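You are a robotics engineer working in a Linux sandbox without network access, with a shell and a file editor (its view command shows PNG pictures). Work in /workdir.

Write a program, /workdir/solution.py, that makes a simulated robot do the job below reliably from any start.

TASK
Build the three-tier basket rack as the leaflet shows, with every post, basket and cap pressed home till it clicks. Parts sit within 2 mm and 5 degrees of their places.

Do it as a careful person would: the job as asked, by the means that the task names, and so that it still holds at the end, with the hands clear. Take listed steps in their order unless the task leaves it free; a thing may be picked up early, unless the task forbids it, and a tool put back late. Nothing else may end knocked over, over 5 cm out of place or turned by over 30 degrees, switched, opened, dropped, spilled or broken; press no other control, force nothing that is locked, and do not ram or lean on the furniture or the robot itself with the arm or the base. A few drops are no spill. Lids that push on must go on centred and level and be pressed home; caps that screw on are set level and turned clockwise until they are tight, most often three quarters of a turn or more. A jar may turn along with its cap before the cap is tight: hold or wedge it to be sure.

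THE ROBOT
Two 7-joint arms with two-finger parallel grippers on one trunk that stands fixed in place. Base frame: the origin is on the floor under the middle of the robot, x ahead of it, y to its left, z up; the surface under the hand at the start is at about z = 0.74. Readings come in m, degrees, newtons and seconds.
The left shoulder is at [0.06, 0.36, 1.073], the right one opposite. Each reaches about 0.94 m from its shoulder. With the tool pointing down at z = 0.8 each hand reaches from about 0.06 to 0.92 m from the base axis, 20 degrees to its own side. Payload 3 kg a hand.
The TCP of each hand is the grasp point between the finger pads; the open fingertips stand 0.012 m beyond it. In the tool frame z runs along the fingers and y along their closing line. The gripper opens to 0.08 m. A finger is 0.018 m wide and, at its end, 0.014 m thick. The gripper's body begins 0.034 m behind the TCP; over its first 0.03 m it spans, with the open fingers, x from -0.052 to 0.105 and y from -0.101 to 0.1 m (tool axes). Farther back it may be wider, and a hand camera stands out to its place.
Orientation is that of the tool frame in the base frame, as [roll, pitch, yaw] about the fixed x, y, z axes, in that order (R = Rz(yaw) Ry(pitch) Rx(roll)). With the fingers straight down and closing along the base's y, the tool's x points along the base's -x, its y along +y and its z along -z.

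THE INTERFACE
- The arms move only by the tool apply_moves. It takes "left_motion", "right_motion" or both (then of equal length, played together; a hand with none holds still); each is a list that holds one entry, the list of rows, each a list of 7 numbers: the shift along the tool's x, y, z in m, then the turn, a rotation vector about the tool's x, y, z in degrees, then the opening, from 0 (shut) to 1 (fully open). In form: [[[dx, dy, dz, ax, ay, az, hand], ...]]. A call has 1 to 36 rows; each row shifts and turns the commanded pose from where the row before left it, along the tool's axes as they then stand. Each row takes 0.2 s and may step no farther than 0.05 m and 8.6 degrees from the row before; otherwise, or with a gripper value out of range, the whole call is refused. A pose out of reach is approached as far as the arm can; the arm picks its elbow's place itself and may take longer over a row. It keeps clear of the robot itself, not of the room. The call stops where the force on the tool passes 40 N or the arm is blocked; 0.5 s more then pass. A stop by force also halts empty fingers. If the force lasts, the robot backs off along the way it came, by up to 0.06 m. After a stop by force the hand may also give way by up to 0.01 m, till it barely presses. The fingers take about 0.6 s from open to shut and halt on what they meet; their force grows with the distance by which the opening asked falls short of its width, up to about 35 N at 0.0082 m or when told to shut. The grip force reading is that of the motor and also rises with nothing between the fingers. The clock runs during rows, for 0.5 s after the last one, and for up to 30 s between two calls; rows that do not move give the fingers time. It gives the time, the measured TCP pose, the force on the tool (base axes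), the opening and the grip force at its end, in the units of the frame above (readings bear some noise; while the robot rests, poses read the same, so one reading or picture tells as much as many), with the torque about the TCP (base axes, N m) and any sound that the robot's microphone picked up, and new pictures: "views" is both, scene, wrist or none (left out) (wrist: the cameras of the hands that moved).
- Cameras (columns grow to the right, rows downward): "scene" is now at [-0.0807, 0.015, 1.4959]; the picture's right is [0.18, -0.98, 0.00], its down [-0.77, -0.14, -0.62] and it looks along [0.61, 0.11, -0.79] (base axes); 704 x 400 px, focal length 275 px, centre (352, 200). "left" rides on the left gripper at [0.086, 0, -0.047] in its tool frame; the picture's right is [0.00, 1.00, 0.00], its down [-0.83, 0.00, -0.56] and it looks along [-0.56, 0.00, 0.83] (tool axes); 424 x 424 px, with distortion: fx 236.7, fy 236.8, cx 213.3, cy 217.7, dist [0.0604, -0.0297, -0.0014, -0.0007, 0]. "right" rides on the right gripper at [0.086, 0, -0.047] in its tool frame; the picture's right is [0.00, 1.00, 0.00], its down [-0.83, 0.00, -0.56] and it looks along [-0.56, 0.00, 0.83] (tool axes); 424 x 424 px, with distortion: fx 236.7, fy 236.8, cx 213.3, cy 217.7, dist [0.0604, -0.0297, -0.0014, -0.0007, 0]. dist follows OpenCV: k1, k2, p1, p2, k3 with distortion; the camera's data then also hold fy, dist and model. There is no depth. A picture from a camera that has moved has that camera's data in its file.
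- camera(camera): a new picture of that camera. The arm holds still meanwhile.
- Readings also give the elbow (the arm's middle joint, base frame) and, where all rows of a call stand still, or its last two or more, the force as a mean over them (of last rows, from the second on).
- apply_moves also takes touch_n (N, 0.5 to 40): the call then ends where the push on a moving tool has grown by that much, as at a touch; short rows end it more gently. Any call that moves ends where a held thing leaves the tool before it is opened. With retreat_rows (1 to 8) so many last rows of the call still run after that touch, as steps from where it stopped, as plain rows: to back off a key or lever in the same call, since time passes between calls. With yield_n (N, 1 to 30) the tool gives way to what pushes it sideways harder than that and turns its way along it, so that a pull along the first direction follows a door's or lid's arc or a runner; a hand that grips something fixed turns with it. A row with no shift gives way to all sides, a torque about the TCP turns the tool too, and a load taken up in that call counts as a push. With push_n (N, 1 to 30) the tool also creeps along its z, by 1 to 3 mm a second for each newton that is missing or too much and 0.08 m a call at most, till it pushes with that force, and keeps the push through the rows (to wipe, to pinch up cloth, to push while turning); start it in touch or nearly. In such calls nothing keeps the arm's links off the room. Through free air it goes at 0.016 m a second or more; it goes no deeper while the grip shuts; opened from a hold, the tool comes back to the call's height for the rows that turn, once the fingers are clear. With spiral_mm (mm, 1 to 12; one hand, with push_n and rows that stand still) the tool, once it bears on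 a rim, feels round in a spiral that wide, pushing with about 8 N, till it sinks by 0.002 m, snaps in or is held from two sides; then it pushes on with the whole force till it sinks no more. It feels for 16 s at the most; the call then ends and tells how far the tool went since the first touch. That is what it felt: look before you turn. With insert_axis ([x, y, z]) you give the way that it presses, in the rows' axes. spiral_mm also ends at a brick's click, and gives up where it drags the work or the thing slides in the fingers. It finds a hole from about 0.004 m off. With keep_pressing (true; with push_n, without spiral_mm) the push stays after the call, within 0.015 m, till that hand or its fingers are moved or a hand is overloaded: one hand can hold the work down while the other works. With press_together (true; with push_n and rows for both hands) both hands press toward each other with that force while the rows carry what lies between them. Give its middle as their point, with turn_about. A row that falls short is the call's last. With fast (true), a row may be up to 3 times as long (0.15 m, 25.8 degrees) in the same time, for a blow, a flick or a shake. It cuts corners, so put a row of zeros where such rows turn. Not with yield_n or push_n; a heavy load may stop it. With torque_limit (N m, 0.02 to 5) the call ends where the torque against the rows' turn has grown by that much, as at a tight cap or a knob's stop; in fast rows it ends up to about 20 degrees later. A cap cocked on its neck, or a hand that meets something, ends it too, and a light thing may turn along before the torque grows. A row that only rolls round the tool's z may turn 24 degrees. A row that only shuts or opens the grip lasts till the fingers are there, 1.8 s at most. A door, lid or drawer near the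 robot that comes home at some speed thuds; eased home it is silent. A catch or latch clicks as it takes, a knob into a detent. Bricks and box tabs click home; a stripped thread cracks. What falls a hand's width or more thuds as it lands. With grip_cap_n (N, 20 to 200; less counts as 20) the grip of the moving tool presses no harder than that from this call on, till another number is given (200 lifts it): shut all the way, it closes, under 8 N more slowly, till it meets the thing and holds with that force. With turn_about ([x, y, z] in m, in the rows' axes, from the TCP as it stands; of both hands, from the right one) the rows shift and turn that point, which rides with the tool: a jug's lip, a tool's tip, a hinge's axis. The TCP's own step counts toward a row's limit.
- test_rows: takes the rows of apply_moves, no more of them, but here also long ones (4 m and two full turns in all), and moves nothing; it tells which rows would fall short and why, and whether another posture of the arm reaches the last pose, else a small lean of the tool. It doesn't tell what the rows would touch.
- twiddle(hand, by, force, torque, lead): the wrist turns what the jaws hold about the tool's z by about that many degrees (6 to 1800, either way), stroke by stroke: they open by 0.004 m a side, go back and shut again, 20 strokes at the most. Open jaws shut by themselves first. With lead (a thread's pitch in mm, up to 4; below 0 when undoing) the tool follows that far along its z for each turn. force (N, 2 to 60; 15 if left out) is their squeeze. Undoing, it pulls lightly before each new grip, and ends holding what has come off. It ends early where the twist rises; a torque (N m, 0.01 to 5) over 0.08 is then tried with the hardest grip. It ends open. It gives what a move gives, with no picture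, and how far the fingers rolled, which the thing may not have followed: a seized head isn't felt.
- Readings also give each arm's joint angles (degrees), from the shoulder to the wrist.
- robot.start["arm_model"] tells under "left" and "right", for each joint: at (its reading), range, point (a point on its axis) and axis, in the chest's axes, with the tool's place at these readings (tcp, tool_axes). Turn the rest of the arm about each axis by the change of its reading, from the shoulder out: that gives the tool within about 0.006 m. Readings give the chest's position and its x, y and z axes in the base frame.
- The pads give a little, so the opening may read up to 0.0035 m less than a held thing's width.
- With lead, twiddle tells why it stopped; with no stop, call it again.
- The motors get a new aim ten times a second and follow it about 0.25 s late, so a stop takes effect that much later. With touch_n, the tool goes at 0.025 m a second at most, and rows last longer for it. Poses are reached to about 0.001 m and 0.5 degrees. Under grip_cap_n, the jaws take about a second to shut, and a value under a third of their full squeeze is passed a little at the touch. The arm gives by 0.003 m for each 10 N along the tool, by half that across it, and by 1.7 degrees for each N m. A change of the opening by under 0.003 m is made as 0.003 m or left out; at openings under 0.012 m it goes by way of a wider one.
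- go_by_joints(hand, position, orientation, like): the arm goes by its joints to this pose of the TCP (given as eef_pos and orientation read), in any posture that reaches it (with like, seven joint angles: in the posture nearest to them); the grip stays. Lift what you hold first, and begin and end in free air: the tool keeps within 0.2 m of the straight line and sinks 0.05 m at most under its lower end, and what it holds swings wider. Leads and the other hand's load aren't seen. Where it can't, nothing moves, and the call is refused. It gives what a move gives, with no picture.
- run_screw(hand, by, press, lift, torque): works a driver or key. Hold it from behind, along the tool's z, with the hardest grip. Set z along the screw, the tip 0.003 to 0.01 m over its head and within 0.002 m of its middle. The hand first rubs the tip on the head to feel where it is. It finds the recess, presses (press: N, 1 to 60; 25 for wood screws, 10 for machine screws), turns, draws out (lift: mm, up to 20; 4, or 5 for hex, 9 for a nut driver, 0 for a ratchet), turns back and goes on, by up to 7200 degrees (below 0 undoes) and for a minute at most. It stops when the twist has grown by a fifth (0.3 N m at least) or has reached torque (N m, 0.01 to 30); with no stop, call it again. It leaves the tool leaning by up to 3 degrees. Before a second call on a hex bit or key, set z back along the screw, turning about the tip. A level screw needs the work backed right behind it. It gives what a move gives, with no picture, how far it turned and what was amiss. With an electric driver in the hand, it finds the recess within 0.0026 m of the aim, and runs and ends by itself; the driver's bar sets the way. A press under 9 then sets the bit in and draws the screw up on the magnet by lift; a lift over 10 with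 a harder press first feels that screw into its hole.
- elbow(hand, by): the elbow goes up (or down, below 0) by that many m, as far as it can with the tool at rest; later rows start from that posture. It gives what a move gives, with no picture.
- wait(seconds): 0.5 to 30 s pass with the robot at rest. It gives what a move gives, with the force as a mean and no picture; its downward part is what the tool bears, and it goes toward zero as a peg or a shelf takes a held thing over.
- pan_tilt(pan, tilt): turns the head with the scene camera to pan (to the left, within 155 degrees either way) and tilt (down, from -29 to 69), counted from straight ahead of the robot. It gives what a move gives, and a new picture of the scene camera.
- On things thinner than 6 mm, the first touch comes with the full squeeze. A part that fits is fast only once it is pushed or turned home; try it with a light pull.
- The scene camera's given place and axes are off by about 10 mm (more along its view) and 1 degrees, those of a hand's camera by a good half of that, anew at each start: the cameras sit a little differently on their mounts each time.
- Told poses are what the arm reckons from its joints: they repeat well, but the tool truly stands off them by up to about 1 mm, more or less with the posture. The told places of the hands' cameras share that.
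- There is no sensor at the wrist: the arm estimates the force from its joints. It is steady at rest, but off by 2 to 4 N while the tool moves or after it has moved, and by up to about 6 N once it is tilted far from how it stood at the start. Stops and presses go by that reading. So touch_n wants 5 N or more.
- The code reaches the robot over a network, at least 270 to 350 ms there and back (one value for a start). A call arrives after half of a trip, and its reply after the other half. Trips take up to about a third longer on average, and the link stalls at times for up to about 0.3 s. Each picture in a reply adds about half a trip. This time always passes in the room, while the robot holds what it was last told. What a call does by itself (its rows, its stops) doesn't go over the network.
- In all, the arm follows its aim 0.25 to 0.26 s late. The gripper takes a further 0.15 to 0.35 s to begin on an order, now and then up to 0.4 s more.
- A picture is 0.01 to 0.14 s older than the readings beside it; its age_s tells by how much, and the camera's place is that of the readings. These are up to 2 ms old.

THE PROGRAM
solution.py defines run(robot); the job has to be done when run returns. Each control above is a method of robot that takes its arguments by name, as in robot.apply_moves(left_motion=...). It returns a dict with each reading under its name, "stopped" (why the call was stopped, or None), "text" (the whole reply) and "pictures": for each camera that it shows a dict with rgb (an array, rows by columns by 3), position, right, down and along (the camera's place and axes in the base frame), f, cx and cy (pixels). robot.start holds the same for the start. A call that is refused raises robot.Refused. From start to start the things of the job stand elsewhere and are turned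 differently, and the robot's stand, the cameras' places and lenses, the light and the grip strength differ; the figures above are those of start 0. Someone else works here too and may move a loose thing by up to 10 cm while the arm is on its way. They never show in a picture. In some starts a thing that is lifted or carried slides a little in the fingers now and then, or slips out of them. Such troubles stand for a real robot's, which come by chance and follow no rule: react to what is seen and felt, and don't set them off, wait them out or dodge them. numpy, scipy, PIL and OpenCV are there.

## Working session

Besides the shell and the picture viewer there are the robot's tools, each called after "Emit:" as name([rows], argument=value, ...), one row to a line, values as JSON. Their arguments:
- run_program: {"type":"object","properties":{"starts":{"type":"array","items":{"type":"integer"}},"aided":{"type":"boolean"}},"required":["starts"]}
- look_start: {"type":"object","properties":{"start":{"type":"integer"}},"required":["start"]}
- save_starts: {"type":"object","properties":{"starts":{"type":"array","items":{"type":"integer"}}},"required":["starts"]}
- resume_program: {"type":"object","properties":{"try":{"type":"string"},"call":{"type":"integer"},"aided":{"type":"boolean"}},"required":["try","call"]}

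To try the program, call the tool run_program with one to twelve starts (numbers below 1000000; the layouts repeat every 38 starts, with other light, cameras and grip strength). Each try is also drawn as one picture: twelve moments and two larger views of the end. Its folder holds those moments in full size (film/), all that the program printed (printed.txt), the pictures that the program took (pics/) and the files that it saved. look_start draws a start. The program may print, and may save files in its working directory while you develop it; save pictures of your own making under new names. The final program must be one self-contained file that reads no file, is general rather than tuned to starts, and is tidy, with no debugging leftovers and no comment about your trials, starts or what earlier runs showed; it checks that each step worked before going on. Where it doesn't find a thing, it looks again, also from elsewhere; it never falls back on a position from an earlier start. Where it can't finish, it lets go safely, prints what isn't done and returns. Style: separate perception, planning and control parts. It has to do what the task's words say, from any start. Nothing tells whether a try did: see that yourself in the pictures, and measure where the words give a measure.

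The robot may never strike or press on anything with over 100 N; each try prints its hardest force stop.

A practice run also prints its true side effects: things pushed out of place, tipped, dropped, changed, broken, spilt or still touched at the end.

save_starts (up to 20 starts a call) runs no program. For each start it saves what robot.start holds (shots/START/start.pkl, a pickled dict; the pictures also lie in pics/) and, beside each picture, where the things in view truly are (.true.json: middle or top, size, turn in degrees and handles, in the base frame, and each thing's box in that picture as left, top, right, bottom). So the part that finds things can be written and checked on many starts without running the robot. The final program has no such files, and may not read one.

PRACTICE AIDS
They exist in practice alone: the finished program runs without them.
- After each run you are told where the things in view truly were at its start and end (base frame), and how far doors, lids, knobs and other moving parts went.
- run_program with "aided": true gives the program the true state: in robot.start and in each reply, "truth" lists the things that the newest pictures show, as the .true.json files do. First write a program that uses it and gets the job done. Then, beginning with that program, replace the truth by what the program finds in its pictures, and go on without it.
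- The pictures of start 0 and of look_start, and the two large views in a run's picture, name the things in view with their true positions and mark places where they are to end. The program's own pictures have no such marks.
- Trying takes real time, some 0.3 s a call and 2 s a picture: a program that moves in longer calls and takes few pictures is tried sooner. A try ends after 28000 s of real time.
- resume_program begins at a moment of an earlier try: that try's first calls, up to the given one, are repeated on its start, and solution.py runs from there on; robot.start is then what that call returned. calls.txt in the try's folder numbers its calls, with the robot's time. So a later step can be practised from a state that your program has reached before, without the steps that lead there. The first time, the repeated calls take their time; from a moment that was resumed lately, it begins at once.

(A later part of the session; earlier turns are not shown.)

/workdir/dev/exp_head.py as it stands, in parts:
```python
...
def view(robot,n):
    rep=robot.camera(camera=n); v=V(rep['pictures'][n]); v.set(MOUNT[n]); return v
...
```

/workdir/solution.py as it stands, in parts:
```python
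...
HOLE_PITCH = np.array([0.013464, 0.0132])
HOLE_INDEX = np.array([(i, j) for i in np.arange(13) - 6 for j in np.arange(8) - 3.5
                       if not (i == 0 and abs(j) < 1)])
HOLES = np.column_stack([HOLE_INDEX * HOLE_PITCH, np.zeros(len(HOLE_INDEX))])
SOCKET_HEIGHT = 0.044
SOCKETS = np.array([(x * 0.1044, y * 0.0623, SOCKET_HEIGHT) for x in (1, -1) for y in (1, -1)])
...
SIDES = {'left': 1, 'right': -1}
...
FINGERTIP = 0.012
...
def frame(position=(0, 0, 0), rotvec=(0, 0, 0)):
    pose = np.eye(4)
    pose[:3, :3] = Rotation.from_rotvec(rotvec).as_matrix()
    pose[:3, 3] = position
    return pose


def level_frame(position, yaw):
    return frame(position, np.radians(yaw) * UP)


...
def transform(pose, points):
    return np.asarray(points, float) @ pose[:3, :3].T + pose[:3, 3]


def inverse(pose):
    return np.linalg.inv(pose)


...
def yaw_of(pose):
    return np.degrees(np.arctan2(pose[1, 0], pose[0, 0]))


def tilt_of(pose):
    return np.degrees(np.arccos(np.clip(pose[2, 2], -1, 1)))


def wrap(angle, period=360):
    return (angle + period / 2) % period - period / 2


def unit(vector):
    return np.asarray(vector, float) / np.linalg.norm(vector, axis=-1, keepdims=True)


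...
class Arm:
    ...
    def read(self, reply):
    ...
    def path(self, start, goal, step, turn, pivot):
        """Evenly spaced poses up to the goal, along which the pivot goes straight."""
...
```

Emit:
run_program(starts=[4,7,13,16,22,28,31,34], aided=true)

```text
start 4: the program ran to its end; ended at 123 s after 72 calls; force stops 0; side effects: none; picture: runs/018_start4/film.png
truly, at the start (base frame, m): footed blue basket middle [0.459, -0.002, 0.767], turned -1.0 degrees; white basket divider middle [0.332, 0.255, 0.774], turned -90.0 degrees; white basket divider middle [0.332, -0.355, 0.774], turned -90.0 degrees; pink basket middle [0.529, 0.289, 0.772], turned 94.0 degrees; yellow basket middle [0.561, -0.229, 0.772], turned -79.0 degrees; grey post middle [0.39, 0.345, 0.793], turned 90.0 degrees; grey post middle [0.39, 0.285, 0.793], turned 90.0 degrees; grey post middle [0.39, 0.225, 0.793], turned 90.0 degrees; grey post middle [0.39, 0.165, 0.793], turned 90.0 degrees; grey post middle [0.39, -0.265, 0.793], turned 90.0 degrees; grey post middle [0.39, -0.325, 0.793], turned 90.0 degrees; grey post middle [0.39, -0.385, 0.793], turned 90.0 degrees; grey post middle [0.39, -0.445, 0.793], turned 90.0 degrees; grey dome cap middle [0.347, 0.405, 0.752], turned 3.0 degrees; grey dome cap middle [0.298, 0.108, 0.752], turned 28.0 degrees; grey dome cap middle [0.309, -0.132, 0.752], turned -67.0 degrees
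truly, at the end (base frame, m): footed blue basket middle [0.459, -0.002, 0.767], turned -1.0 degrees; white basket divider middle [0.332, 0.255, 0.774], turned -90.0 degrees; white basket divider middle [0.332, -0.355, 0.774], turned -90.0 degrees; pink basket middle [0.529, 0.289, 0.772], turned 94.0 degrees; yellow basket middle [0.561, -0.229, 0.772], turned -79.0 degrees; grey post middle [0.39, 0.345, 0.793], turned 90.0 degrees; grey post middle [0.39, 0.285, 0.793], turned 90.0 degrees; grey post middle [0.39, 0.225, 0.793], turned 90.0 degrees; grey post middle [0.39, 0.165, 0.793], turned 90.0 degrees; grey post middle [0.39, -0.265, 0.793], turned 90.0 degrees; grey post middle [0.39, -0.325, 0.793], turned 90.0 degrees; grey post middle [0.39, -0.385, 0.793], turned 90.0 degrees; grey post middle [0.39, -0.445, 0.793], turned 90.0 degrees; grey dome cap middle [0.347, 0.405, 0.752], turned 3.0 degrees; grey dome cap middle [0.298, 0.108, 0.752], turned 28.0 degrees; grey dome cap middle [0.309, -0.132, 0.752], turned -67.0 degrees

start 7: the program ran to its end; ended at 133 s after 72 calls; force stops 0; side effects: none; picture: runs/018_start7/film.png
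truly, at the start (base frame, m): footed blue basket middle [0.651, 0.057, 0.767], turned -136.0 degrees; white basket divider middle [0.59, 0.364, 0.774], turned -93.0 degrees; white basket divider middle [0.603, -0.267, 0.774], turned -94.0 degrees; pink basket middle [0.833, 0.317, 0.772], turned -164.0 degrees; yellow basket middle [0.825, -0.313, 0.772], turned 78.0 degrees; grey post middle [0.653, 0.45, 0.793], turned 87.0 degrees; grey post middle [0.65, 0.39, 0.793], turned 87.0 degrees; grey post middle [0.646, 0.331, 0.793], turned 87.0 degrees; grey post middle [0.643, 0.271, 0.793], turned 87.0 degrees; grey post middle [0.666, -0.181, 0.793], turned 86.0 degrees; grey post middle [0.663, -0.241, 0.793], turned 86.0 degrees; grey post middle [0.659, -0.301, 0.793], turned 86.0 degrees; grey post middle [0.655, -0.361, 0.793], turned 86.0 degrees; grey dome cap middle [0.537, 0.495, 0.752], turned 167.0 degrees; grey dome cap middle [0.677, 0.507, 0.751], turned -1.0 degrees; grey dome cap middle [0.672, -0.103, 0.752], turned -4.0 degrees
truly, at the end (base frame, m): footed blue basket middle [0.651, 0.057, 0.767], turned -136.0 degrees; white basket divider middle [0.59, 0.364, 0.774], turned -93.0 degrees; white basket divider middle [0.603, -0.267, 0.774], turned -94.0 degrees; pink basket middle [0.833, 0.317, 0.772], turned -164.0 degrees; yellow basket middle [0.825, -0.313, 0.772], turned 78.0 degrees; grey post middle [0.653, 0.45, 0.793], turned 87.0 degrees; grey post middle [0.65, 0.39, 0.793], turned 87.0 degrees; grey post middle [0.646, 0.331, 0.793], turned 87.0 degrees; grey post middle [0.643, 0.271, 0.793], turned 87.0 degrees; grey post middle [0.666, -0.181, 0.793], turned 86.0 degrees; grey post middle [0.663, -0.241, 0.793], turned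 86.0 degrees; grey post middle [0.659, -0.301, 0.793], turned 86.0 degrees; grey post middle [0.655, -0.361, 0.793], turned 86.0 degrees; grey dome cap middle [0.537, 0.495, 0.752], turned 167.0 degrees; grey dome cap middle [0.677, 0.507, 0.751], turned -1.0 degrees; grey dome cap middle [0.672, -0.103, 0.752], turned -4.0 degrees

start 13: the program ran to its end; ended at 122 s after 72 calls; force stops 0; side effects: none; picture: runs/018_start13/film.png
truly, at the start (base frame, m): footed blue basket middle [0.619, 0.012, 0.767], turned 156.0 degrees; white basket divider middle [0.495, 0.372, 0.774], turned -106.0 degrees; white basket divider middle [0.505, -0.266, 0.774], turned -87.0 degrees; pink basket middle [0.731, 0.315, 0.772], turned -99.0 degrees; yellow basket middle [0.727, -0.208, 0.772], turned 174.0 degrees; grey post middle [0.575, 0.443, 0.793], turned 74.0 degrees; grey post middle [0.559, 0.385, 0.793], turned 74.0 degrees; grey post middle [0.543, 0.328, 0.793], turned 74.0 degrees; grey post middle [0.527, 0.27, 0.793], turned 74.0 degrees; grey post middle [0.559, -0.174, 0.793], turned 93.0 degrees; grey post middle [0.562, -0.234, 0.793], turned 93.0 degrees; grey post middle [0.565, -0.294, 0.793], turned 93.0 degrees; grey post middle [0.568, -0.354, 0.793], turned 93.0 degrees; grey dome cap middle [0.542, 0.477, 0.761], turned 101.0 degrees; grey dome cap middle [0.418, 0.343, 0.752], turned 104.0 degrees; grey dome cap middle [0.523, -0.134, 0.761], turned 92.0 degrees
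truly, at the end (base frame, m): footed blue basket middle [0.619, 0.012, 0.767], turned 156.0 degrees; white basket divider middle [0.495, 0.372, 0.774], turned -106.0 degrees; white basket divider middle [0.505, -0.266, 0.774], turned -87.0 degrees; pink basket middle [0.731, 0.315, 0.772], turned -99.0 degrees; yellow basket middle [0.727, -0.208, 0.772], turned 174.0 degrees; grey post middle [0.575, 0.443, 0.793], turned 74.0 degrees; grey post middle [0.559, 0.385, 0.793], turned 74.0 degrees; grey post middle [0.543, 0.328, 0.793], turned 74.0 degrees; grey post middle [0.527, 0.27, 0.793], turned 74.0 degrees; grey post middle [0.559, -0.174, 0.793], turned 93.0 degrees; grey post middle [0.562, -0.234, 0.793], turned 93.0 degrees; grey post middle [0.565, -0.294, 0.793], turned 93.0 degrees; grey post middle [0.568, -0.354, 0.793], turned 93.0 degrees; grey dome cap middle [0.542, 0.477, 0.761], turned 101.0 degrees; grey dome cap middle [0.418, 0.343, 0.752], turned 104.0 degrees; grey dome cap middle [0.523, -0.134, 0.761], turned 92.0 degrees

start 16: the program ran to its end; ended at 131 s after 72 calls; force stops 0; side effects: none; picture: runs/018_start16/film.png
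truly, at the start (base frame, m): footed blue basket middle [0.567, 0.096, 0.767], turned 44.0 degrees; white basket divider middle [0.389, 0.422, 0.774], turned -92.0 degrees; white basket divider middle [0.382, -0.205, 0.774], turned -90.0 degrees; pink basket middle [0.636, 0.38, 0.772], turned -171.0 degrees; yellow basket middle [0.616, -0.193, 0.772], turned -86.0 degrees; grey post middle [0.45, 0.51, 0.793], turned 88.0 degrees; grey post middle [0.448, 0.45, 0.793], turned 88.0 degrees; grey post middle [0.446, 0.39, 0.793], turned 88.0 degrees; grey post middle [0.444, 0.33, 0.793], turned 88.0 degrees; grey post middle [0.44, -0.115, 0.793], turned 90.0 degrees; grey post middle [0.44, -0.175, 0.793], turned 90.0 degrees; grey post middle [0.44, -0.235, 0.793], turned 90.0 degrees; grey post middle [0.44, -0.295, 0.793], turned 90.0 degrees; grey dome cap middle [0.338, 0.361, 0.752], turned -160.0 degrees; grey dome cap middle [0.341, 0.491, 0.751], turned 154.0 degrees; grey dome cap middle [0.376, 0.105, 0.752], turned -5.0 degrees
truly, at the end (base frame, m): footed blue basket middle [0.567, 0.096, 0.767], turned 44.0 degrees; white basket divider middle [0.389, 0.422, 0.774], turned -92.0 degrees; white basket divider middle [0.382, -0.205, 0.774], turned -90.0 degrees; pink basket middle [0.636, 0.38, 0.772], turned -171.0 degrees; yellow basket middle [0.616, -0.193, 0.772], turned -86.0 degrees; grey post middle [0.45, 0.51, 0.793], turned 88.0 degrees; grey post middle [0.448, 0.45, 0.793], turned 88.0 degrees; grey post middle [0.446, 0.39, 0.793], turned 88.0 degrees; grey post middle [0.444, 0.33, 0.793], turned 88.0 degrees; grey post middle [0.44, -0.115, 0.793], turned 90.0 degrees; grey post middle [0.44, -0.175, 0.793], turned 90.0 degrees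; grey post middle [0.44, -0.235, 0.793], turned 90.0 degrees; grey post middle [0.44, -0.295, 0.793], turned 90.0 degrees; grey dome cap middle [0.338, 0.361, 0.752], turned -160.0 degrees; grey dome cap middle [0.341, 0.491, 0.751], turned 154.0 degrees; grey dome cap middle [0.404, -0.354, 0.752], turned -101.0 degrees

start 22: the program ran to its end; ended at 126 s after 70 calls; force stops 0; side effects: none; picture: runs/018_start22/film.png
truly, at the start (base frame, m): footed blue basket middle [0.706, 0.035, 0.767], turned -176.0 degrees; white basket divider middle [0.532, 0.355, 0.774], turned -90.0 degrees; white basket divider middle [0.55, -0.276, 0.774], turned -86.0 degrees; pink basket middle [0.798, 0.346, 0.771], turned 95.0 degrees; yellow basket middle [0.797, -0.302, 0.772], turned -119.0 degrees; grey post middle [0.59, 0.445, 0.793], turned 90.0 degrees; grey post middle [0.59, 0.385, 0.793], turned 90.0 degrees; grey post middle [0.59, 0.325, 0.793], turned 90.0 degrees; grey post middle [0.59, 0.265, 0.793], turned 90.0 degrees; grey post middle [0.602, -0.183, 0.793], turned 94.0 degrees; grey post middle [0.606, -0.243, 0.793], turned 94.0 degrees; grey post middle [0.609, -0.303, 0.793], turned 94.0 degrees; grey post middle [0.613, -0.363, 0.793], turned 94.0 degrees; grey dome cap middle [0.558, 0.505, 0.752], turned 130.0 degrees; grey dome cap middle [0.489, 0.209, 0.752], turned -155.0 degrees; grey dome cap middle [0.512, 0.006, 0.752], turned -3.0 degrees
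truly, at the end (base frame, m): footed blue basket middle [0.706, 0.035, 0.767], turned -176.0 degrees; white basket divider middle [0.532, 0.355, 0.774], turned -90.0 degrees; white basket divider middle [0.55, -0.276, 0.774], turned -86.0 degrees; pink basket middle [0.798, 0.346, 0.771], turned 95.0 degrees; yellow basket middle [0.797, -0.302, 0.772], turned -119.0 degrees; grey post middle [0.59, 0.445, 0.793], turned 90.0 degrees; grey post middle [0.59, 0.385, 0.793], turned 90.0 degrees; grey post middle [0.59, 0.325, 0.793], turned 90.0 degrees; grey post middle [0.59, 0.265, 0.793], turned 90.0 degrees; grey post middle [0.602, -0.183, 0.793], turned 94.0 degrees; grey post middle [0.606, -0.243, 0.793], turned 94.0 degrees; grey post middle [0.609, -0.303, 0.793], turned 94.0 degrees; grey post middle [0.613, -0.363, 0.793], turned 94.0 degrees; grey dome cap middle [0.558, 0.505, 0.752], turned 130.0 degrees; grey dome cap middle [0.489, 0.209, 0.752], turned -155.0 degrees; grey dome cap middle [0.512, 0.006, 0.752], turned -3.0 degrees
skip calib -0.012

start 28: the program ran to its end; ended at 120 s after 72 calls; force stops 0; side effects: none; picture: runs/018_start28/film.png
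truly, at the start (base frame, m): footed blue basket middle [0.687, 0.046, 0.767], turned -89.0 degrees; white basket divider middle [0.491, 0.341, 0.774], turned -90.0 degrees; white basket divider middle [0.482, -0.255, 0.774], turned -90.0 degrees; pink basket middle [0.752, 0.356, 0.772], turned -70.0 degrees; yellow basket middle [0.744, -0.29, 0.772], turned -119.0 degrees; grey post middle [0.549, 0.431, 0.793], turned 90.0 degrees; grey post middle [0.549, 0.371, 0.793], turned 90.0 degrees; grey post middle [0.548, 0.311, 0.793], turned 90.0 degrees; grey post middle [0.548, 0.251, 0.793], turned 90.0 degrees; grey post middle [0.54, -0.165, 0.793], turned 90.0 degrees; grey post middle [0.54, -0.225, 0.793], turned 90.0 degrees; grey post middle [0.54, -0.285, 0.793], turned 90.0 degrees; grey post middle [0.54, -0.345, 0.793], turned 90.0 degrees; grey dome cap middle [0.461, 0.375, 0.761], turned 0.0 degrees; grey dome cap middle [0.44, 0.291, 0.752], turned -86.0 degrees; grey dome cap middle [0.451, -0.048, 0.752], turned 147.0 degrees
truly, at the end (base frame, m): footed blue basket middle [0.687, 0.046, 0.767], turned -89.0 degrees; white basket divider middle [0.491, 0.341, 0.774], turned -90.0 degrees; white basket divider middle [0.482, -0.255, 0.774], turned -90.0 degrees; pink basket middle [0.752, 0.356, 0.772], turned -70.0 degrees; yellow basket middle [0.744, -0.29, 0.772], turned -119.0 degrees; grey post middle [0.549, 0.431, 0.793], turned 90.0 degrees; grey post middle [0.549, 0.371, 0.793], turned 90.0 degrees; grey post middle [0.548, 0.311, 0.793], turned 90.0 degrees; grey post middle [0.548, 0.251, 0.793], turned 90.0 degrees; grey post middle [0.54, -0.165, 0.793], turned 90.0 degrees; grey post middle [0.54, -0.225, 0.793], turned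 90.0 degrees; grey post middle [0.54, -0.285, 0.793], turned 90.0 degrees; grey post middle [0.54, -0.345, 0.793], turned 90.0 degrees; grey dome cap middle [0.461, 0.375, 0.761], turned 0.0 degrees; grey dome cap middle [0.44, 0.291, 0.752], turned -86.0 degrees; grey dome cap middle [0.451, -0.048, 0.752], turned 147.0 degrees

start 31: the program ran to its end; ended at 123 s after 72 calls; force stops 0; side effects: none; picture: runs/018_start31/film.png
truly, at the start (base frame, m): footed blue basket middle [0.611, 0.004, 0.767], turned 59.0 degrees; white basket divider middle [0.545, 0.312, 0.774], turned -94.0 degrees; white basket divider middle [0.534, -0.295, 0.774], turned -98.0 degrees; pink basket middle [0.74, 0.336, 0.772], turned -97.0 degrees; yellow basket middle [0.73, -0.305, 0.772], turned 77.0 degrees; grey post middle [0.609, 0.398, 0.793], turned 86.0 degrees; grey post middle [0.605, 0.338, 0.793], turned 86.0 degrees; grey post middle [0.601, 0.278, 0.793], turned 86.0 degrees; grey post middle [0.598, 0.219, 0.793], turned 86.0 degrees; grey post middle [0.604, -0.214, 0.793], turned 82.0 degrees; grey post middle [0.596, -0.274, 0.793], turned 82.0 degrees; grey post middle [0.587, -0.333, 0.793], turned 82.0 degrees; grey post middle [0.578, -0.392, 0.793], turned 82.0 degrees; grey dome cap middle [0.493, 0.399, 0.753], turned 46.0 degrees; grey dome cap middle [0.489, 0.344, 0.752], turned -178.0 degrees; grey dome cap middle [0.525, -0.185, 0.761], turned 0.0 degrees
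truly, at the end (base frame, m): footed blue basket middle [0.611, 0.004, 0.767], turned 59.0 degrees; white basket divider middle [0.545, 0.312, 0.774], turned -94.0 degrees; white basket divider middle [0.534, -0.295, 0.774], turned -98.0 degrees; pink basket middle [0.74, 0.336, 0.772], turned -97.0 degrees; yellow basket middle [0.73, -0.305, 0.772], turned 77.0 degrees; grey post middle [0.609, 0.398, 0.793], turned 86.0 degrees; grey post middle [0.605, 0.338, 0.793], turned 86.0 degrees; grey post middle [0.601, 0.278, 0.793], turned 86.0 degrees; grey post middle [0.598, 0.219, 0.793], turned 86.0 degrees; grey post middle [0.604, -0.214, 0.793], turned 82.0 degrees; grey post middle [0.596, -0.274, 0.793], turned 82.0 degrees; grey post middle [0.587, -0.333, 0.793], turned 82.0 degrees; grey post middle [0.578, -0.392, 0.793], turned 82.0 degrees; grey dome cap middle [0.493, 0.399, 0.753], turned 46.0 degrees; grey dome cap middle [0.489, 0.344, 0.752], turned -178.0 degrees; grey dome cap middle [0.525, -0.185, 0.761], turned 0.0 degrees

start 34: the program ran to its end; ended at 120 s after 64 calls; force stops 0; side effects: none; picture: runs/018_start34/film.png
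truly, at the start (base frame, m): footed blue basket middle [0.805, 0.056, 0.767], turned -173.0 degrees; white basket divider middle [0.639, 0.377, 0.774], turned -93.0 degrees; white basket divider middle [0.636, -0.248, 0.774], turned -91.0 degrees; pink basket middle [0.858, 0.295, 0.772], turned 174.0 degrees; yellow basket middle [0.877, -0.212, 0.772], turned -46.0 degrees; grey post middle [0.702, 0.464, 0.793], turned 87.0 degrees; grey post middle [0.699, 0.404, 0.793], turned 87.0 degrees; grey post middle [0.695, 0.344, 0.793], turned 87.0 degrees; grey post middle [0.692, 0.284, 0.793], turned 87.0 degrees; grey post middle [0.695, -0.159, 0.793], turned 89.0 degrees; grey post middle [0.694, -0.219, 0.793], turned 89.0 degrees; grey post middle [0.693, -0.279, 0.793], turned 89.0 degrees; grey post middle [0.693, -0.339, 0.793], turned 89.0 degrees; grey dome cap middle [0.585, 0.46, 0.752], turned 126.0 degrees; grey dome cap middle [0.634, 0.207, 0.752], turned 120.0 degrees; grey dome cap middle [0.619, -0.036, 0.752], turned -116.0 degrees
truly, at the end (base frame, m): footed blue basket middle [0.805, 0.056, 0.767], turned -173.0 degrees; white basket divider middle [0.639, 0.377, 0.774], turned -93.0 degrees; white basket divider middle [0.636, -0.248, 0.774], turned -91.0 degrees; pink basket middle [0.858, 0.295, 0.772], turned 174.0 degrees; yellow basket middle [0.877, -0.212, 0.772], turned -46.0 degrees; grey post middle [0.702, 0.464, 0.793], turned 87.0 degrees; grey post middle [0.699, 0.404, 0.793], turned 87.0 degrees; grey post middle [0.695, 0.344, 0.793], turned 87.0 degrees; grey post middle [0.692, 0.284, 0.793], turned 87.0 degrees; grey post middle [0.695, -0.159, 0.793], turned 89.0 degrees; grey post middle [0.694, -0.219,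 0.793], turned 89.0 degrees; grey post middle [0.693, -0.279, 0.793], turned 89.0 degrees; grey post middle [0.693, -0.339, 0.793], turned 89.0 degrees; grey dome cap middle [0.585, 0.46, 0.752], turned 126.0 degrees; grey dome cap middle [0.634, 0.207, 0.752], turned 120.0 degrees; grey dome cap middle [0.619, -0.036, 0.752], turned -116.0 degrees
skip calib -0.054
skip calib -0.107
skip calib -0.008
skip calib -0.017
```

```bash
ls /workdir/runs/018_start4
```

```text
calls.txt
film
film.png
pics
printed.txt
solution.py
views.pkl
```

```bash
cd /workdir/dev; cat > src/10_view.py <<'E'
# ======================================================================================
# Perception: pictures
# ======================================================================================

def box(low, high):
    return np.array(list(itertools.product(*zip(low, high))), float)


def ramp(values, low, high):
    return np.clip((values - low) / (high - low), 0, 1)


def blur(image, sigma):
    return cv2.GaussianBlur(image, (0, 0), sigma)


def finger_corners(gap, side):
    """Corners of the two convex pieces of a finger, its end and its strut, in the tool frame."""
    end = box((-0.010, gap / 2, -0.010), (0.010, gap / 2 + 0.015, FINGERTIP))
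    strut = np.vstack([box((-0.010, gap / 2 + 0.001, -0.010), (0.010, gap / 2 + 0.017, -0.006)),
                       box((-0.012, gap / 2 + 0.004, -0.046), (0.012, gap / 2 + 0.028, -0.024))])
    return [piece * [1, side, 1] for piece in (end, strut)]


class View:
    """A picture of a hand camera, placed with the arm's current estimate of its mount."""

    def __init__(self, picture, arm):
        self.arm, self.tool, self.gap = arm, arm.pose.copy(), arm.gap
        self.rgb = np.asarray(picture['rgb'], np.float32)
        axes = np.column_stack([picture['right'], picture['down'], picture['along']])
        self.told = frame(picture['position'], Rotation.from_matrix(axes).as_rotvec())
        self.focal = np.array([picture['f'], picture.get('fy', picture['f'])], float)
        self.centre = np.array([picture['cx'], picture['cy']], float)
        self.distortion = np.array(picture.get('dist', np.zeros(5)), float)
        red, green, blue = np.moveaxis(self.rgb, 2, 0)
        self.light = (red + green + blue) / 3
        total = 3 * self.light + 40
        self.warmth, self.rosiness = (red - blue) / total, (red - 2 * green + blue) / total
        self.update()

    def update(self):
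        """Takes over the arm's estimate of the camera mount, and masks the fingers."""
        self.camera = self.told @ frame(self.arm.mount[:3], self.arm.mount[3:])
        self.position = self.camera[:3, 3]
        pieces = [transform(self.tool, piece) for side in (1, -1)
                  for piece in finger_corners(self.gap, side)]
        margin = 3 if self.arm.mount.any() else 31
        self.clear = 1 - cv2.dilate(self.silhouette(*pieces), np.ones((margin, margin)))

    def project(self, points, camera=None):
        camera = self.camera if camera is None else camera
        local = (np.asarray(points, float) - camera[:3, 3]) @ camera[:3, :3]
        depth = np.maximum(local[..., 2], 1e-4)
        x, y = local[..., 0] / depth, local[..., 1] / depth
        k1, k2, p1, p2, _ = self.distortion
        r2 = np.minimum(x * x + y * y, 2.5)
        radial, inside = 1 + k1 * r2 + k2 * r2 * r2, r2 < 2.5
        u = x * radial + inside * (2 * p1 * x * y + p2 * (r2 + 2 * x * x))
        v = y * radial + inside * (p1 * (r2 + 2 * y * y) + 2 * p2 * x * y)
        return np.clip(np.stack([u, v], -1) * self.focal + self.centre, -5000, 5000)

    def rays(self, pixels):
        matrix = np.array([[self.focal[0], 0, self.centre[0]], [0, self.focal[1], self.centre[1]],
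                           [0, 0, 1]])
        flat = cv2.undistortPoints(np.asarray(pixels, float).reshape(-1, 1, 2), matrix,
                                   self.distortion).reshape(-1, 2)
        return unit(np.column_stack([flat, np.ones(len(flat))]) @ self.camera[:3, :3].T)

    def on_plane(self, pixels, z):
        rays = self.rays(pixels)
        return self.position + rays * ((z - self.position[2]) / np.minimum(rays[:, 2:], -0.05))

    def sample(self, image, points):
        """The image's values where the points appear; zero outside the picture."""
        return sample_pixels(image, self.project(points))

    def sees(self, points):
        return self.sample(self.clear, points) > 0.99

    def silhouette(self, *bodies):
        """The picture mask of convex bodies, each given by its corners."""
        mask = np.zeros(self.light.shape, np.uint8)
        for corners in bodies:
            hull = cv2.convexHull(np.round(self.project(corners) * 16).astype(np.int32))
            cv2.fillConvexPoly(mask, hull, 1, shift=4)
        return mask.astype(np.float32)

    def tint(self, colour):
        """An image that is high on a basket of this colour, and low on wood."""
        return {'blue': -self.warmth, 'pink': self.rosiness, 'yellow': -self.rosiness}[colour]

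    def coloured(self, colour):
        warmth, rosiness = blur(self.warmth, 0.8), blur(self.rosiness, 0.8)
        if colour == 'blue':
            return warmth < -0.13
        if colour == 'pink':
            return (rosiness > 0.09) & (rosiness > 0.62 * warmth)
        return (rosiness < -0.09) & (warmth > 0.2)


def sample_pixels(image, pixels):
    flat = np.asarray(pixels, np.float32).reshape(-1, 2)
    padded = np.pad(flat, ((0, -len(flat) % 256), (0, 0))).reshape(-1, 256, 2)
    values = cv2.remap(image, padded, None, cv2.INTER_LINEAR, borderValue=0)
    values = values.reshape(-1, *image.shape[2:])[:len(flat)]
    return values.reshape(*np.shape(pixels)[:-1], *image.shape[2:])


def plane_grid(low, high, step, z=0.0):
    """Points of a level grid, indexed [x, y]."""
    xs, ys = (np.arange(a, b + step / 2, step) for a, b in zip(low, high))
    return np.stack(np.meshgrid(xs, ys, [z], indexing='ij'), -1)[:, :, 0]


def peaks(score, spacing, threshold):
    """Indices of the local maxima, the highest first."""
    found = np.argwhere((score == ndimage.maximum_filter(score, spacing)) & (score > threshold))
    return found[np.argsort(-score[tuple(found.T)])]


E
cat > src/11_basket.py <<'E'
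# ======================================================================================
# Perception: baskets
# ======================================================================================

BASKET_HULL = np.vstack([box((-0.116, -0.068, 0.026), (0.116, 0.068, SOCKET_HEIGHT)),
                         box((-0.110, -0.074, 0.026), (0.110, 0.074, SOCKET_HEIGHT)),
                         box((-0.096, -0.056, -0.001), (0.096, 0.056, 0.0))])


@dataclass
class Sighting:
    """A basket's pose in one view, with the floor holes that gave it."""
    view: View
    pose: np.ndarray
    holes: np.ndarray
    pixels: np.ndarray


def basket_mask(view, colour):
    mask = view.coloured(colour) * view.clear
    mask = cv2.morphologyEx(mask.astype(np.uint8), cv2.MORPH_CLOSE, np.ones((7, 7)))
    return ndimage.binary_fill_holes(mask).astype(np.float32)


def overlap(view, mask, pose):
    """Intersection over union of a mask and a basket's silhouette, where the view is clear."""
    model = view.silhouette(transform(pose, BASKET_HULL)) * view.clear
    shared = float(np.vdot(model, mask))
    return shared / max(model.sum() + mask.sum() - shared, 1.0)


def basket_outlines(view, colour, floor_z):
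    """Rough poses of coloured patches that have a basket's outline, as (quality, pose)."""
    labels, count = ndimage.label(basket_mask(view, colour))
    found = []
    for label in np.flatnonzero(np.bincount(labels.ravel(), minlength=2)[1:] > 1200) + 1:
        mask = (labels == label).astype(np.float32)
        points = view.on_plane(np.argwhere(mask)[::7, ::-1], floor_z + 0.035)
        (x, y), (first, second), angle = cv2.minAreaRect(points[:, :2].astype(np.float32) * 1000)
        if not 100 < max(first, second) < 340:
            continue

        def place(values):
            return level_frame((values[0] / 500, values[1] / 500, floor_z), values[2])

        starts = [np.array([x / 2, y / 2, angle + turn]) for turn in (0, 90)]
        fits = [minimize(lambda values: -overlap(view, mask, place(values)), start,
                         method='Nelder-Mead',
                         options={'initial_simplex': np.vstack([start, start + 6 * np.eye(3)]),
                                  'xatol': 0.5, 'fatol': 0.003, 'maxfev': 70})
                for start in starts]
        best = min(fits, key=lambda fit: fit.fun)
        seen = view.sees(transform(place(best.x), np.vstack([SOCKETS, HOLES[::12]]))).mean()
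        found.append((-best.fun - 0.3 * (1 - seen), place(best.x)))
    return sorted((item for item in found if item[0] > 0.7), key=lambda item: -item[0])


def hole_centres(view, colour, pose):
    """Centres of hole-like spots, in the floor plane of a basket at this rough pose."""
    step = 0.00075
    grid = plane_grid((-0.12, -0.085), (0.12, 0.085), step)
    pixels = view.project(transform(pose, grid))
    tint = sample_pixels(view.tint(colour), pixels)
    response = blur(tint, 0.0055 / step) - blur(tint, 0.00225 / step)
    usable = cv2.erode(sample_pixels(view.clear, pixels), np.ones((15, 15)), borderValue=0) > 0.99
    inside = sample_pixels(basket_mask(view, colour), pixels) > 0.5
    spots = peaks(response, 11, 0.008)
    spots = spots[(usable & inside)[tuple(spots.T)]]
    if len(spots) < 12:
        return np.zeros((0, 2))
    strength = response[tuple(spots.T)]
    i, j = spots[strength > 0.3 * np.median(strength[:40])].T
    middle = response[i, j]
    offsets = [0.5 * (a - b) / np.minimum(a + b - 2 * middle, -1e-9) for a, b in
               ((response[i - 1, j], response[i + 1, j]), (response[i, j - 1], response[i, j + 1]))]
    return grid[i, j, :2] + step * np.column_stack(offsets)


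def grow_lattice(points, seed):
    """Numbers the points that lie on one square lattice with the seed: (chosen, indices)."""
    scaled = (points - seed) / HOLE_PITCH
    lifted = np.column_stack([scaled, np.ones(len(scaled))])
    index = scaled
    for radius in (1.5, 2.5, 3.5, 5, 8, 13, 13):
        nearest = np.round(index)
        chosen = (np.linalg.norm(index - nearest, axis=1) < (0.3 if radius < 3 else 0.2)) \
            & (np.linalg.norm(nearest, axis=1) < radius)
        if chosen.sum() < 5 or np.linalg.matrix_rank(lifted[chosen], 0.5) < 3:
            return np.zeros(len(points), bool), nearest
        warp = cv2.findHomography(scaled[chosen], nearest[chosen])[0] if chosen.sum() > 24 else None
        if warp is None:
            index = lifted @ np.linalg.lstsq(lifted[chosen], nearest[chosen], rcond=None)[0]
        else:
            index = cv2.perspectiveTransform(scaled[None], warp)[0]
    return chosen, nearest


def holes_in_sight(view, pose, holes):
    """Which holes neither the basket's walls nor the fingers hide."""
    toward = transform(inverse(pose), view.position) - holes
    at_rim = holes + toward * (0.041 / np.maximum(toward[:, 2:], 1e-3))
    return (np.abs(at_rim[:, :2]) < [0.099, 0.057]).all(1) & view.sees(transform(pose, holes))


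def solve_pose(view, pose, holes, pixels, level=False):
    """The pose near the given one that puts the holes on their pixels, and the misses."""
    if level:
        pose = level_frame(pose[:3, 3], yaw_of(pose))

    def place(values):
        return pose @ frame(values[:3], (0, 0, values[3]) if level else values[3:])

    fit = least_squares(lambda values: (view.project(transform(place(values), holes)) - pixels).ravel(),
                        np.zeros(4 if level else 6), loss='cauchy', f_scale=0.6, x_scale=1e-3,
                        max_nfev=25)
    return place(fit.x), np.linalg.norm(fit.fun.reshape(-1, 2), axis=1)


def match_floor(view, colour, pose):
    """Matches the floor's holes near a rough pose; the outline tells which hole is which."""
    points = hole_centres(view, colour, pose)
    if len(points) < 16:
        return None
    crowd = np.array([len(near) for near in cKDTree(points).query_ball_point(points, 0.03)])
    seeds = points[np.argsort(np.linalg.norm(points, axis=1) * 100 - crowd)[:5]]
    (chosen, index), seed = max(((grow_lattice(points, seed), seed) for seed in seeds),
                                key=lambda item: item[0][0].sum())
    if chosen.sum() < 16:
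        return None
    index = index[chosen] + np.round(seed / HOLE_PITCH - [0, 0.5]) + [0, 0.5]
    pixels = view.project(transform(pose, np.pad(points[chosen], ((0, 0), (0, 1)))))
    holes = np.pad(index * HOLE_PITCH, ((0, 0), (0, 1)))
    pose, _ = solve_pose(view, pose, holes, pixels)
    mask = basket_mask(view, colour)
    mask *= cv2.dilate(view.silhouette(transform(pose, BASKET_HULL)), np.ones((61, 61)))
    choices = []
    for offset in itertools.product(range(-2, 3), repeat=2):
        moved = pose @ frame((*(offset * HOLE_PITCH), 0))
        same = (np.abs((index - offset)[:, None] - HOLE_INDEX).sum(2) < 0.1)
        missed = holes_in_sight(view, moved, HOLES) & ~same.any(0)
        score = (same.any(0).sum() - missed.sum()) / len(index) + 2 * overlap(view, mask, moved)
        choices.append((score, moved, same, missed.sum()))
    _, pose, same, missed = max(choices, key=lambda choice: choice[0])
    spot, hole = np.nonzero(same & holes_in_sight(view, pose, HOLES))
    if len(spot) < max(16, 0.8 * missed) or overlap(view, mask, pose) < 0.55:
        return None
    return Sighting(view, pose, HOLES[hole], pixels[spot])


def sight_basket(view, colour, guess, level=False):
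    """The basket's exact pose, starting from a rough one; None if it is not there."""
    sighting = match_floor(view, colour, guess)
    sighting = sighting and match_floor(view, colour, sighting.pose)
    if sighting is None:
        return None
    sighting.pose, misses = solve_pose(view, sighting.pose, sighting.holes, sighting.pixels, level)
    return sighting if np.median(misses) < 1.2 or level else None


def search_basket(view, colour, guess, level=False):
    """As sight_basket, but tries the whole picture if the basket is not at the guess."""
    sighting = sight_basket(view, colour, guess, level)
    if sighting is None:
        for _, pose in basket_outlines(view, colour, guess[2, 3]):
            pose = level_frame(pose[:3, 3], yaw_of(guess) + wrap(yaw_of(pose) - yaw_of(guess), 180))
            sighting = sighting or sight_basket(view, colour, pose, level)
    return sighting


def solve_mount(sightings, floor_z, floor_doubt):
    """Hand-eye calibration from views of one basket that stands level.

    Returns the camera's offset from its told place, the basket's pose and the mean miss in pixels.
    """
    first = sightings[0].pose

    def place(values):
        return level_frame(first[:3, 3] + values[6:9], yaw_of(first) + np.degrees(values[9]))

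    def misses(values):
        offset = frame(values[:3], values[3:6])
        return np.concatenate([(s.view.project(transform(place(values), s.holes), s.view.told @ offset)
                                - s.pixels).ravel() * 0.15 for s in sightings]
                              + [values[:3] / 0.006, values[3:6] / 0.015,
                                 [(place(values)[2, 3] - floor_z) / floor_doubt]])

    fit = least_squares(misses, np.zeros(10), loss='soft_l1', x_scale=1e-3, max_nfev=40)
    return fit.x[:6], place(fit.x), np.sqrt(np.mean(fit.fun[:-7] ** 2)) / 0.15


E
cat > build.py <<'E'
import sys,glob,os
os.chdir('/workdir/dev')
src=''.join(open(f).read() for f in sorted(glob.glob('src/*.py')))
open('/workdir/dev/sol.py','w').write(src.rstrip()+'\n')
if len(sys.argv)>1:
    open('/workdir/solution.py','w').write(src.rstrip()+'\n'+''.join('\n\n'+open(f).read() for f in sys.argv[1:] if f!='final'))
E
cat > data.py <<'E'
import sys,pickle,json,glob,os,time
sys.path.insert(0,'/workdir/dev')
from sol import *
from PIL import Image
np.set_printoptions(precision=4,suppress=True,linewidth=170)
class FakeArm:
    def __init__(s,name): s.name=name; s.mount=np.zeros(6); s.side=SIDES[name]
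CT=frame((.086,0,-.047),Rotation.from_matrix(np.column_stack([[0,1,0],[-0.8261,0,-0.5635],[-0.5635,0,0.8261]])).as_rotvec())
def picview(f,arm,gap=.08):
    d=json.load(open(f[:-4]+'.json')); d['rgb']=np.array(Image.open(f).convert('RGB'))
    told=frame(d['position'],Rotation.from_matrix(np.column_stack([d['right'],d['down'],d['along']])).as_rotvec())
    arm.pose=told@inverse(CT); arm.gap=gap; v=View(d,arm); v.file=f; return v
def truth(s): return json.load(open(f'/workdir/shots/{s%38}/pics/000_scene.true.json'))['things']
STARTS=[6,11,23,4,7,13,16,22,28,31,34]
def load(s,calibrated=True):
    arms={n:FakeArm(n) for n in SIDES}; out=[]
    if calibrated and os.path.exists(f'/tmp/mount{s}.pkl'):
        m=pickle.load(open(f'/tmp/mount{s}.pkl','rb'))
        for n in arms: arms[n].mount=m[n]
    d=glob.glob(f'/workdir/runs/01[78]_start{s}')[0]
    files=sorted(f for f in glob.glob(d+'/pics/*.png') if 'scene' not in f)
    if os.path.exists(d+'/views.pkl'): tags=[x[0] for x in pickle.load(open(d+'/views.pkl','rb'))]
    else: tags=[l.split()[2] for l in open(d+'/printed.txt') if l.startswith('SHOT')]
    for f,t in zip(files,['start']*2+tags):
        v=picview(f,arms['left' if 'left' in f else 'right']); v.tag=t; out.append(v)
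    return arms,out
def true_basket(s,c):
    t=[t for t in truth(s) if t['name'].endswith(c+' basket')][0]
    return level_frame((*t['centre'][:2],.751),t['yaw']),t['tilt']
def show(ims,path='/tmp/m1.png',cols=4):
    ims=[np.clip(i,0,255).astype(np.uint8) for i in ims]; ims=[np.dstack([i]*3) if i.ndim==2 else i for i in ims]
    h=max(i.shape[0] for i in ims); w=max(i.shape[1] for i in ims)
    ims=[np.pad(i,((0,h-i.shape[0]),(0,w-i.shape[1]),(0,0))) for i in ims]
    while len(ims)%cols: ims.append(np.zeros_like(ims[0]))
    Image.fromarray(np.vstack([np.hstack(ims[i:i+cols]) for i in range(0,len(ims),cols)])).save(path)
E
python3 build.py; cat > /tmp/t.py <<'E'
from data import *
for s in STARTS:
    arms,views=load(s,False); t0=time.time(); line=f'{s}: '
    est={}
    for c in ('blue','pink','yellow'):
        f=sorted([x for v in views if v.tag in('start','survey') for x in basket_outlines(v,c,.751)],key=lambda x:-x[0])
        T,tilt=true_basket(s,c)
        line+=f"{c} n={len(f)} q={f[0][0]:.2f} d={np.linalg.norm((f[0][1]-T)[:2,3])*1e3:.0f} a={wrap(yaw_of(f[0][1])-yaw_of(T),180):.0f} worst={max(np.linalg.norm((x[1]-T)[:2,3]) for x in f)*1e3:.0f} | "
        est[c]=f[0][1]
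    print(line,round(time.time()-t0,1))
    m={}
    for n in arms:
        t0=time.time()
        ss=[search_basket(v,'blue',est['blue']) for v in views if v.tag=='calib' and v.arm.name==n]
        cnt=[len(x.holes) if x else None for x in ss]; ss=[x for x in ss if x]
        m[n],P,e=solve_mount(ss,.75,.01); arms[n].mount=m[n]
        print('   ',n,cnt,(m[n][:3]*1e3).round(1),np.degrees(m[n][3:]).round(2),(P[:3,3]*1e3).round(1),round(yaw_of(P),2),round(e,2),round(time.time()-t0,1),(true_basket(s,'blue')[0][:2,3]*1e3))
        m[n],P,e=solve_mount(ss,.75,.0002); arms[n].mount=m[n]
    pickle.dump(m,open(f'/tmp/mount{s}.pkl','wb'))
    for v in views:
        if v.tag=='basket':
            v.update(); c='pink' if v.arm.name=='left' else 'yellow'; x=search_basket(v,c,est[c]); T,tilt=true_basket(s,c)
            print('   ',c,x and (len(x.holes),((x.pose-T)[:3,3]*1e3).round(1),round(wrap(yaw_of(x.pose)-yaw_of(T),180),1),round(tilt_of(x.pose),1)),tilt)
E
PYTHONPATH=/workdir/dev python3 /tmp/t.py
```

```text
Traceback (most recent call last):
  File "/tmp/t.py", line 1, in <module>
    from data import *
  File "/workdir/dev/data.py", line 3, in <module>
    from sol import *
  File "/workdir/dev/sol.py", line 10, in <module>
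    import cv2
ModuleNotFoundError: No module named 'cv2'
```

```bash
cd /workdir/dev; cat > py <<'E'
#!/bin/bash
cd /workdir/dev; python3 build.py; PYTHONPATH=$PYTHONPATH:/workdir/dev OMP_NUM_THREADS=1 OPENBLAS_NUM_THREADS=1 python3 "$@"
E
chmod +x py; ./py /tmp/t.py
```

```text
6: blue n=7 q=0.95 d=3 a=1 worst=24 | pink n=5 q=0.97 d=8 a=0 worst=15 | yellow n=5 q=0.98 d=5 a=-0 worst=27 |  0.6
    left [80, 102, 102, 102, 83] [-1.2  6.1 11.9] [ 0.45 -1.04  0.91] [673.1 -58.4 738.3] 16.96 2.55 0.5 [672. -58.]
    right [86, 102, 100, 102, 102, 93] [ 2.6 -0.5  4.9] [-0.04  0.16  0.21] [671.5 -58.1 750.6] 18.33 0.22 0.5 [672. -58.]
    pink (96, array([-1.2, -2. , -1.9]), np.float64(0.7), np.float64(0.3)) 0
    yellow (102, array([-0.2, -0.6,  0.3]), np.float64(-0.3), np.float64(0.3)) 0
11: blue n=4 q=0.92 d=8 a=-1 worst=12 | pink n=5 q=0.98 d=10 a=-0 worst=10 | yellow n=5 q=0.92 d=10 a=-1 worst=11 |  0.5
    left [101, 102, 102, 102, 102, 92] [ 0.2 -1.1  8.3] [0.34 0.02 0.01] [472.8  -6.  749.7] 9.21 0.24 0.5 [473.  -6.]
    right [80, 102, 102, 102, 102, 93] [-1.5  2.  -8.7] [-0.31 -0.18 -0.11] [471.3  -5.9 750. ] 9.02 0.19 0.5 [473.  -6.]
    pink (82, array([0.7, 0.6, 0.4]), np.float64(-0.1), np.float64(0.5)) 0
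    yellow (99, array([-0.7,  1. ,  0.1]), np.float64(-1.1), np.float64(0.7)) 0
23: blue n=7 q=0.93 d=10 a=1 worst=23 | pink n=5 q=0.95 d=14 a=0 worst=20 | yellow n=4 q=0.87 d=9 a=-2 worst=53 |  0.5
    left [98, 101, 94, 102, 102, 92] [-4.4  6.9  6.3] [-0.53 -0.42  0.13] [705.7  74.8 749.7] 167.43 0.23 0.5 [705.  75.]
    right [102, 102, 102, 102, 76] [2.3 3.1 3.9] [0.03 0.35 0.23] [709.8  75.9 743.1] 166.77 1.04 0.4 [705.  75.]
    pink (102, array([ 0.8, -0.6,  0.2]), np.float64(-0.0), np.float64(0.4)) 0
    yellow (97, array([4.8, 2.3, 0.6]), np.float64(0.4), np.float64(5.7)) 5
4: blue n=2 q=0.91 d=4 a=1 worst=18 | pink n=4 q=0.94 d=8 a=-1 worst=8 | yellow n=4 q=0.97 d=5 a=-0 worst=5 |  0.5
    left [101, 102, 102, 102, 102, 95] [ 1.3 -1.5 -6.9] [ 0.16 -0.02 -0.08] [459.8  -2.1 749.7] 179.03 0.24 0.5 [459.  -2.]
    right [101, 102, 102, 102, 102, 95] [0.8 1.4 6.8] [-0.14  0.03 -0.09] [457.8  -2.8 750.1] 179.38 0.23 0.5 [459.  -2.]
    pink (102, array([ 0.9,  1. , -0. ]), np.float64(-0.4), np.float64(0.4)) 0
    yellow (99, array([-1.5,  0.1,  1. ]), np.float64(-0.0), np.float64(0.3)) 0
7: blue n=7 q=0.94 d=5 a=-1 worst=14 | pink n=5 q=0.98 d=4 a=1 worst=29 | yellow n=5 q=0.89 d=7 a=-0 worst=13 |  0.6
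    left [102, 102, 102, 99, 102, 95] [-3.5  2.2  8.4] [-0.14  0.04 -0.15] [651.1  57.6 749.6] 43.62 0.26 0.6 [651.  57.]
    right [101, 102, 99, 101, 102, 87] [  0.4  -2.1 -15. ] [-0.01  0.29  0.22] [650.2  57.8 750.1] 43.75 0.21 0.6 [651.  57.]
    pink (91, array([-0.1,  0.2, -0.3]), np.float64(0.5), np.float64(0.2)) 0
    yellow (102, array([-0.4, -0.1,  0.3]), np.float64(0.4), np.float64(0.5)) 0
13: blue n=8 q=0.96 d=5 a=-0 worst=28 | pink n=5 q=0.97 d=6 a=1 worst=9 | yellow n=6 q=0.98 d=8 a=-1 worst=13 |  0.6
    left [102, 102, 102, 102, 102, 102] [ 2.   1.8 12.6] [-0.   -0.14  0.06] [619.1  11.  750.5] 155.59 0.25 0.5 [619.  12.]
    right [102, 102, 102, 102, 102, 101] [ 0.9 -3.4 10.8] [-0.09  0.13 -0.17] [619.8  11.7 751.4] 155.52 0.22 0.6 [619.  12.]
    pink (98, array([-0.9, -1.2,  0.4]), np.float64(0.1), np.float64(0.2)) 0
    yellow (102, array([0.3, 0.5, 1. ]), np.float64(-0.1), np.float64(0.3)) 0
16: blue n=6 q=0.96 d=2 a=-0 worst=13 | pink n=5 q=0.99 d=4 a=-0 worst=8 | yellow n=5 q=0.95 d=9 a=0 worst=19 |  0.6
    left [102, 102, 102, 102, 102, 95] [1.3 1.  7.1] [-0.05  0.01 -0.02] [567.1  95.4 749.7] 44.05 0.23 0.6 [567.  96.]
    right [101, 102, 102, 101, 102, 84] [ 3.2 -3.5 -5.7] [ 0.23  0.12 -0.  ] [568.   95.6 749.8] 43.87 0.19 0.6 [567.  96.]
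    pink (94, array([ 0.8, -0.1,  0.2]), np.float64(-0.0), np.float64(0.8)) 0
    yellow (101, array([ 0.8, -0.6,  0.3]), np.float64(-0.1), np.float64(0.3)) 0
22: blue n=8 q=0.99 d=7 a=0 worst=20 | pink n=5 q=0.92 d=4 a=0 worst=13 | yellow n=5 q=0.90 d=5 a=-0 worst=20 |  0.6
    left [101, 102, 91, 102, 102, 98] [ 3.   0.9 15.4] [0.25 0.05 0.44] [705.6  35.1 749.7] 4.21 0.23 0.6 [706.  35.]
    right [102, 102, 102, 102, 95] [ -3.7   2.  -10.9] [-0.05  0.06 -0.15] [706.5  35.  750.5] 4.14 0.19 0.5 [706.  35.]
    pink (96, array([-2.7,  0.1, -1.1]), np.float64(-0.1), np.float64(7.6)) 8
    yellow (102, array([ 0.1, -0.7,  0.2]), np.float64(-0.0), np.float64(0.2)) 0
28: blue n=8 q=0.92 d=4 a=-1 worst=14 | pink n=5 q=0.93 d=4 a=-3 worst=10 | yellow n=5 q=0.93 d=5 a=-0 worst=8 |  0.6
    left [102, 102, 102, 101, 102, 87] [1.2 6.9 1.1] [-0.29 -0.01 -0.01] [687.5  45.8 749.7] 91.36 0.21 0.5 [687.  46.]
    right [102, 102, 100, 100, 102, 88] [2.3 2.7 4.1] [-0.12  0.11 -0.07] [687.4  46.6 750.1] 91.22 0.17 0.5 [687.  46.]
    pink (89, array([-1.7, -0. , -0.8]), np.float64(-0.5), np.float64(6.3)) 6
    yellow (102, array([-1.3,  1.3, -0.2]), np.float64(-0.5), np.float64(5.7)) 6
31: blue n=7 q=0.96 d=11 a=-0 worst=52 | pink n=5 q=0.97 d=7 a=1 worst=22 | yellow n=5 q=0.96 d=9 a=-0 worst=24 |  0.6
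    left [102, 102, 102, 101, 102, 84] [ 2.1 -2.6  9.5] [ 0.34  0.06 -0.01] [611.8   4.1 750.2] 58.84 0.23 0.5 [611.   4.]
    right [102, 102, 102, 101, 102, 88] [-4.7 -2.7  3.2] [ 0.26 -0.34  0.42] [610.7   3.1 751.5] 58.49 0.26 0.5 [611.   4.]
    pink (102, array([1. , 0.6, 0.3]), np.float64(0.5), np.float64(0.2)) 0
    yellow (102, array([-0.4, -0.6,  1. ]), np.float64(-0.6), np.float64(0.1)) 0
34: blue n=7 q=0.92 d=19 a=0 worst=36 | pink n=4 q=0.95 d=11 a=-1 worst=15 | yellow n=5 q=0.96 d=14 a=0 worst=31 |  0.6
    left [102, 98, 102, 102, 67] [ 0.7  2.1 -7. ] [ 0.34  0.76 -0.13] [805.4  55.8 749.3] 7.06 0.26 0.4 [805.  56.]
    right [95, 91, 89] [-4.6 -4.8  0.2] [ 0.17 -0.42 -0.02] [806.2  56.4 750.6] 7.01 0.19 0.3 [805.  56.]
    pink (83, array([ 0.1, -0.7,  0.1]), np.float64(-0.4), np.float64(0.3)) 0
    yellow (102, array([ 0.7, -1. ,  0.5]), np.float64(-0.3), np.float64(0.2)) 0
```

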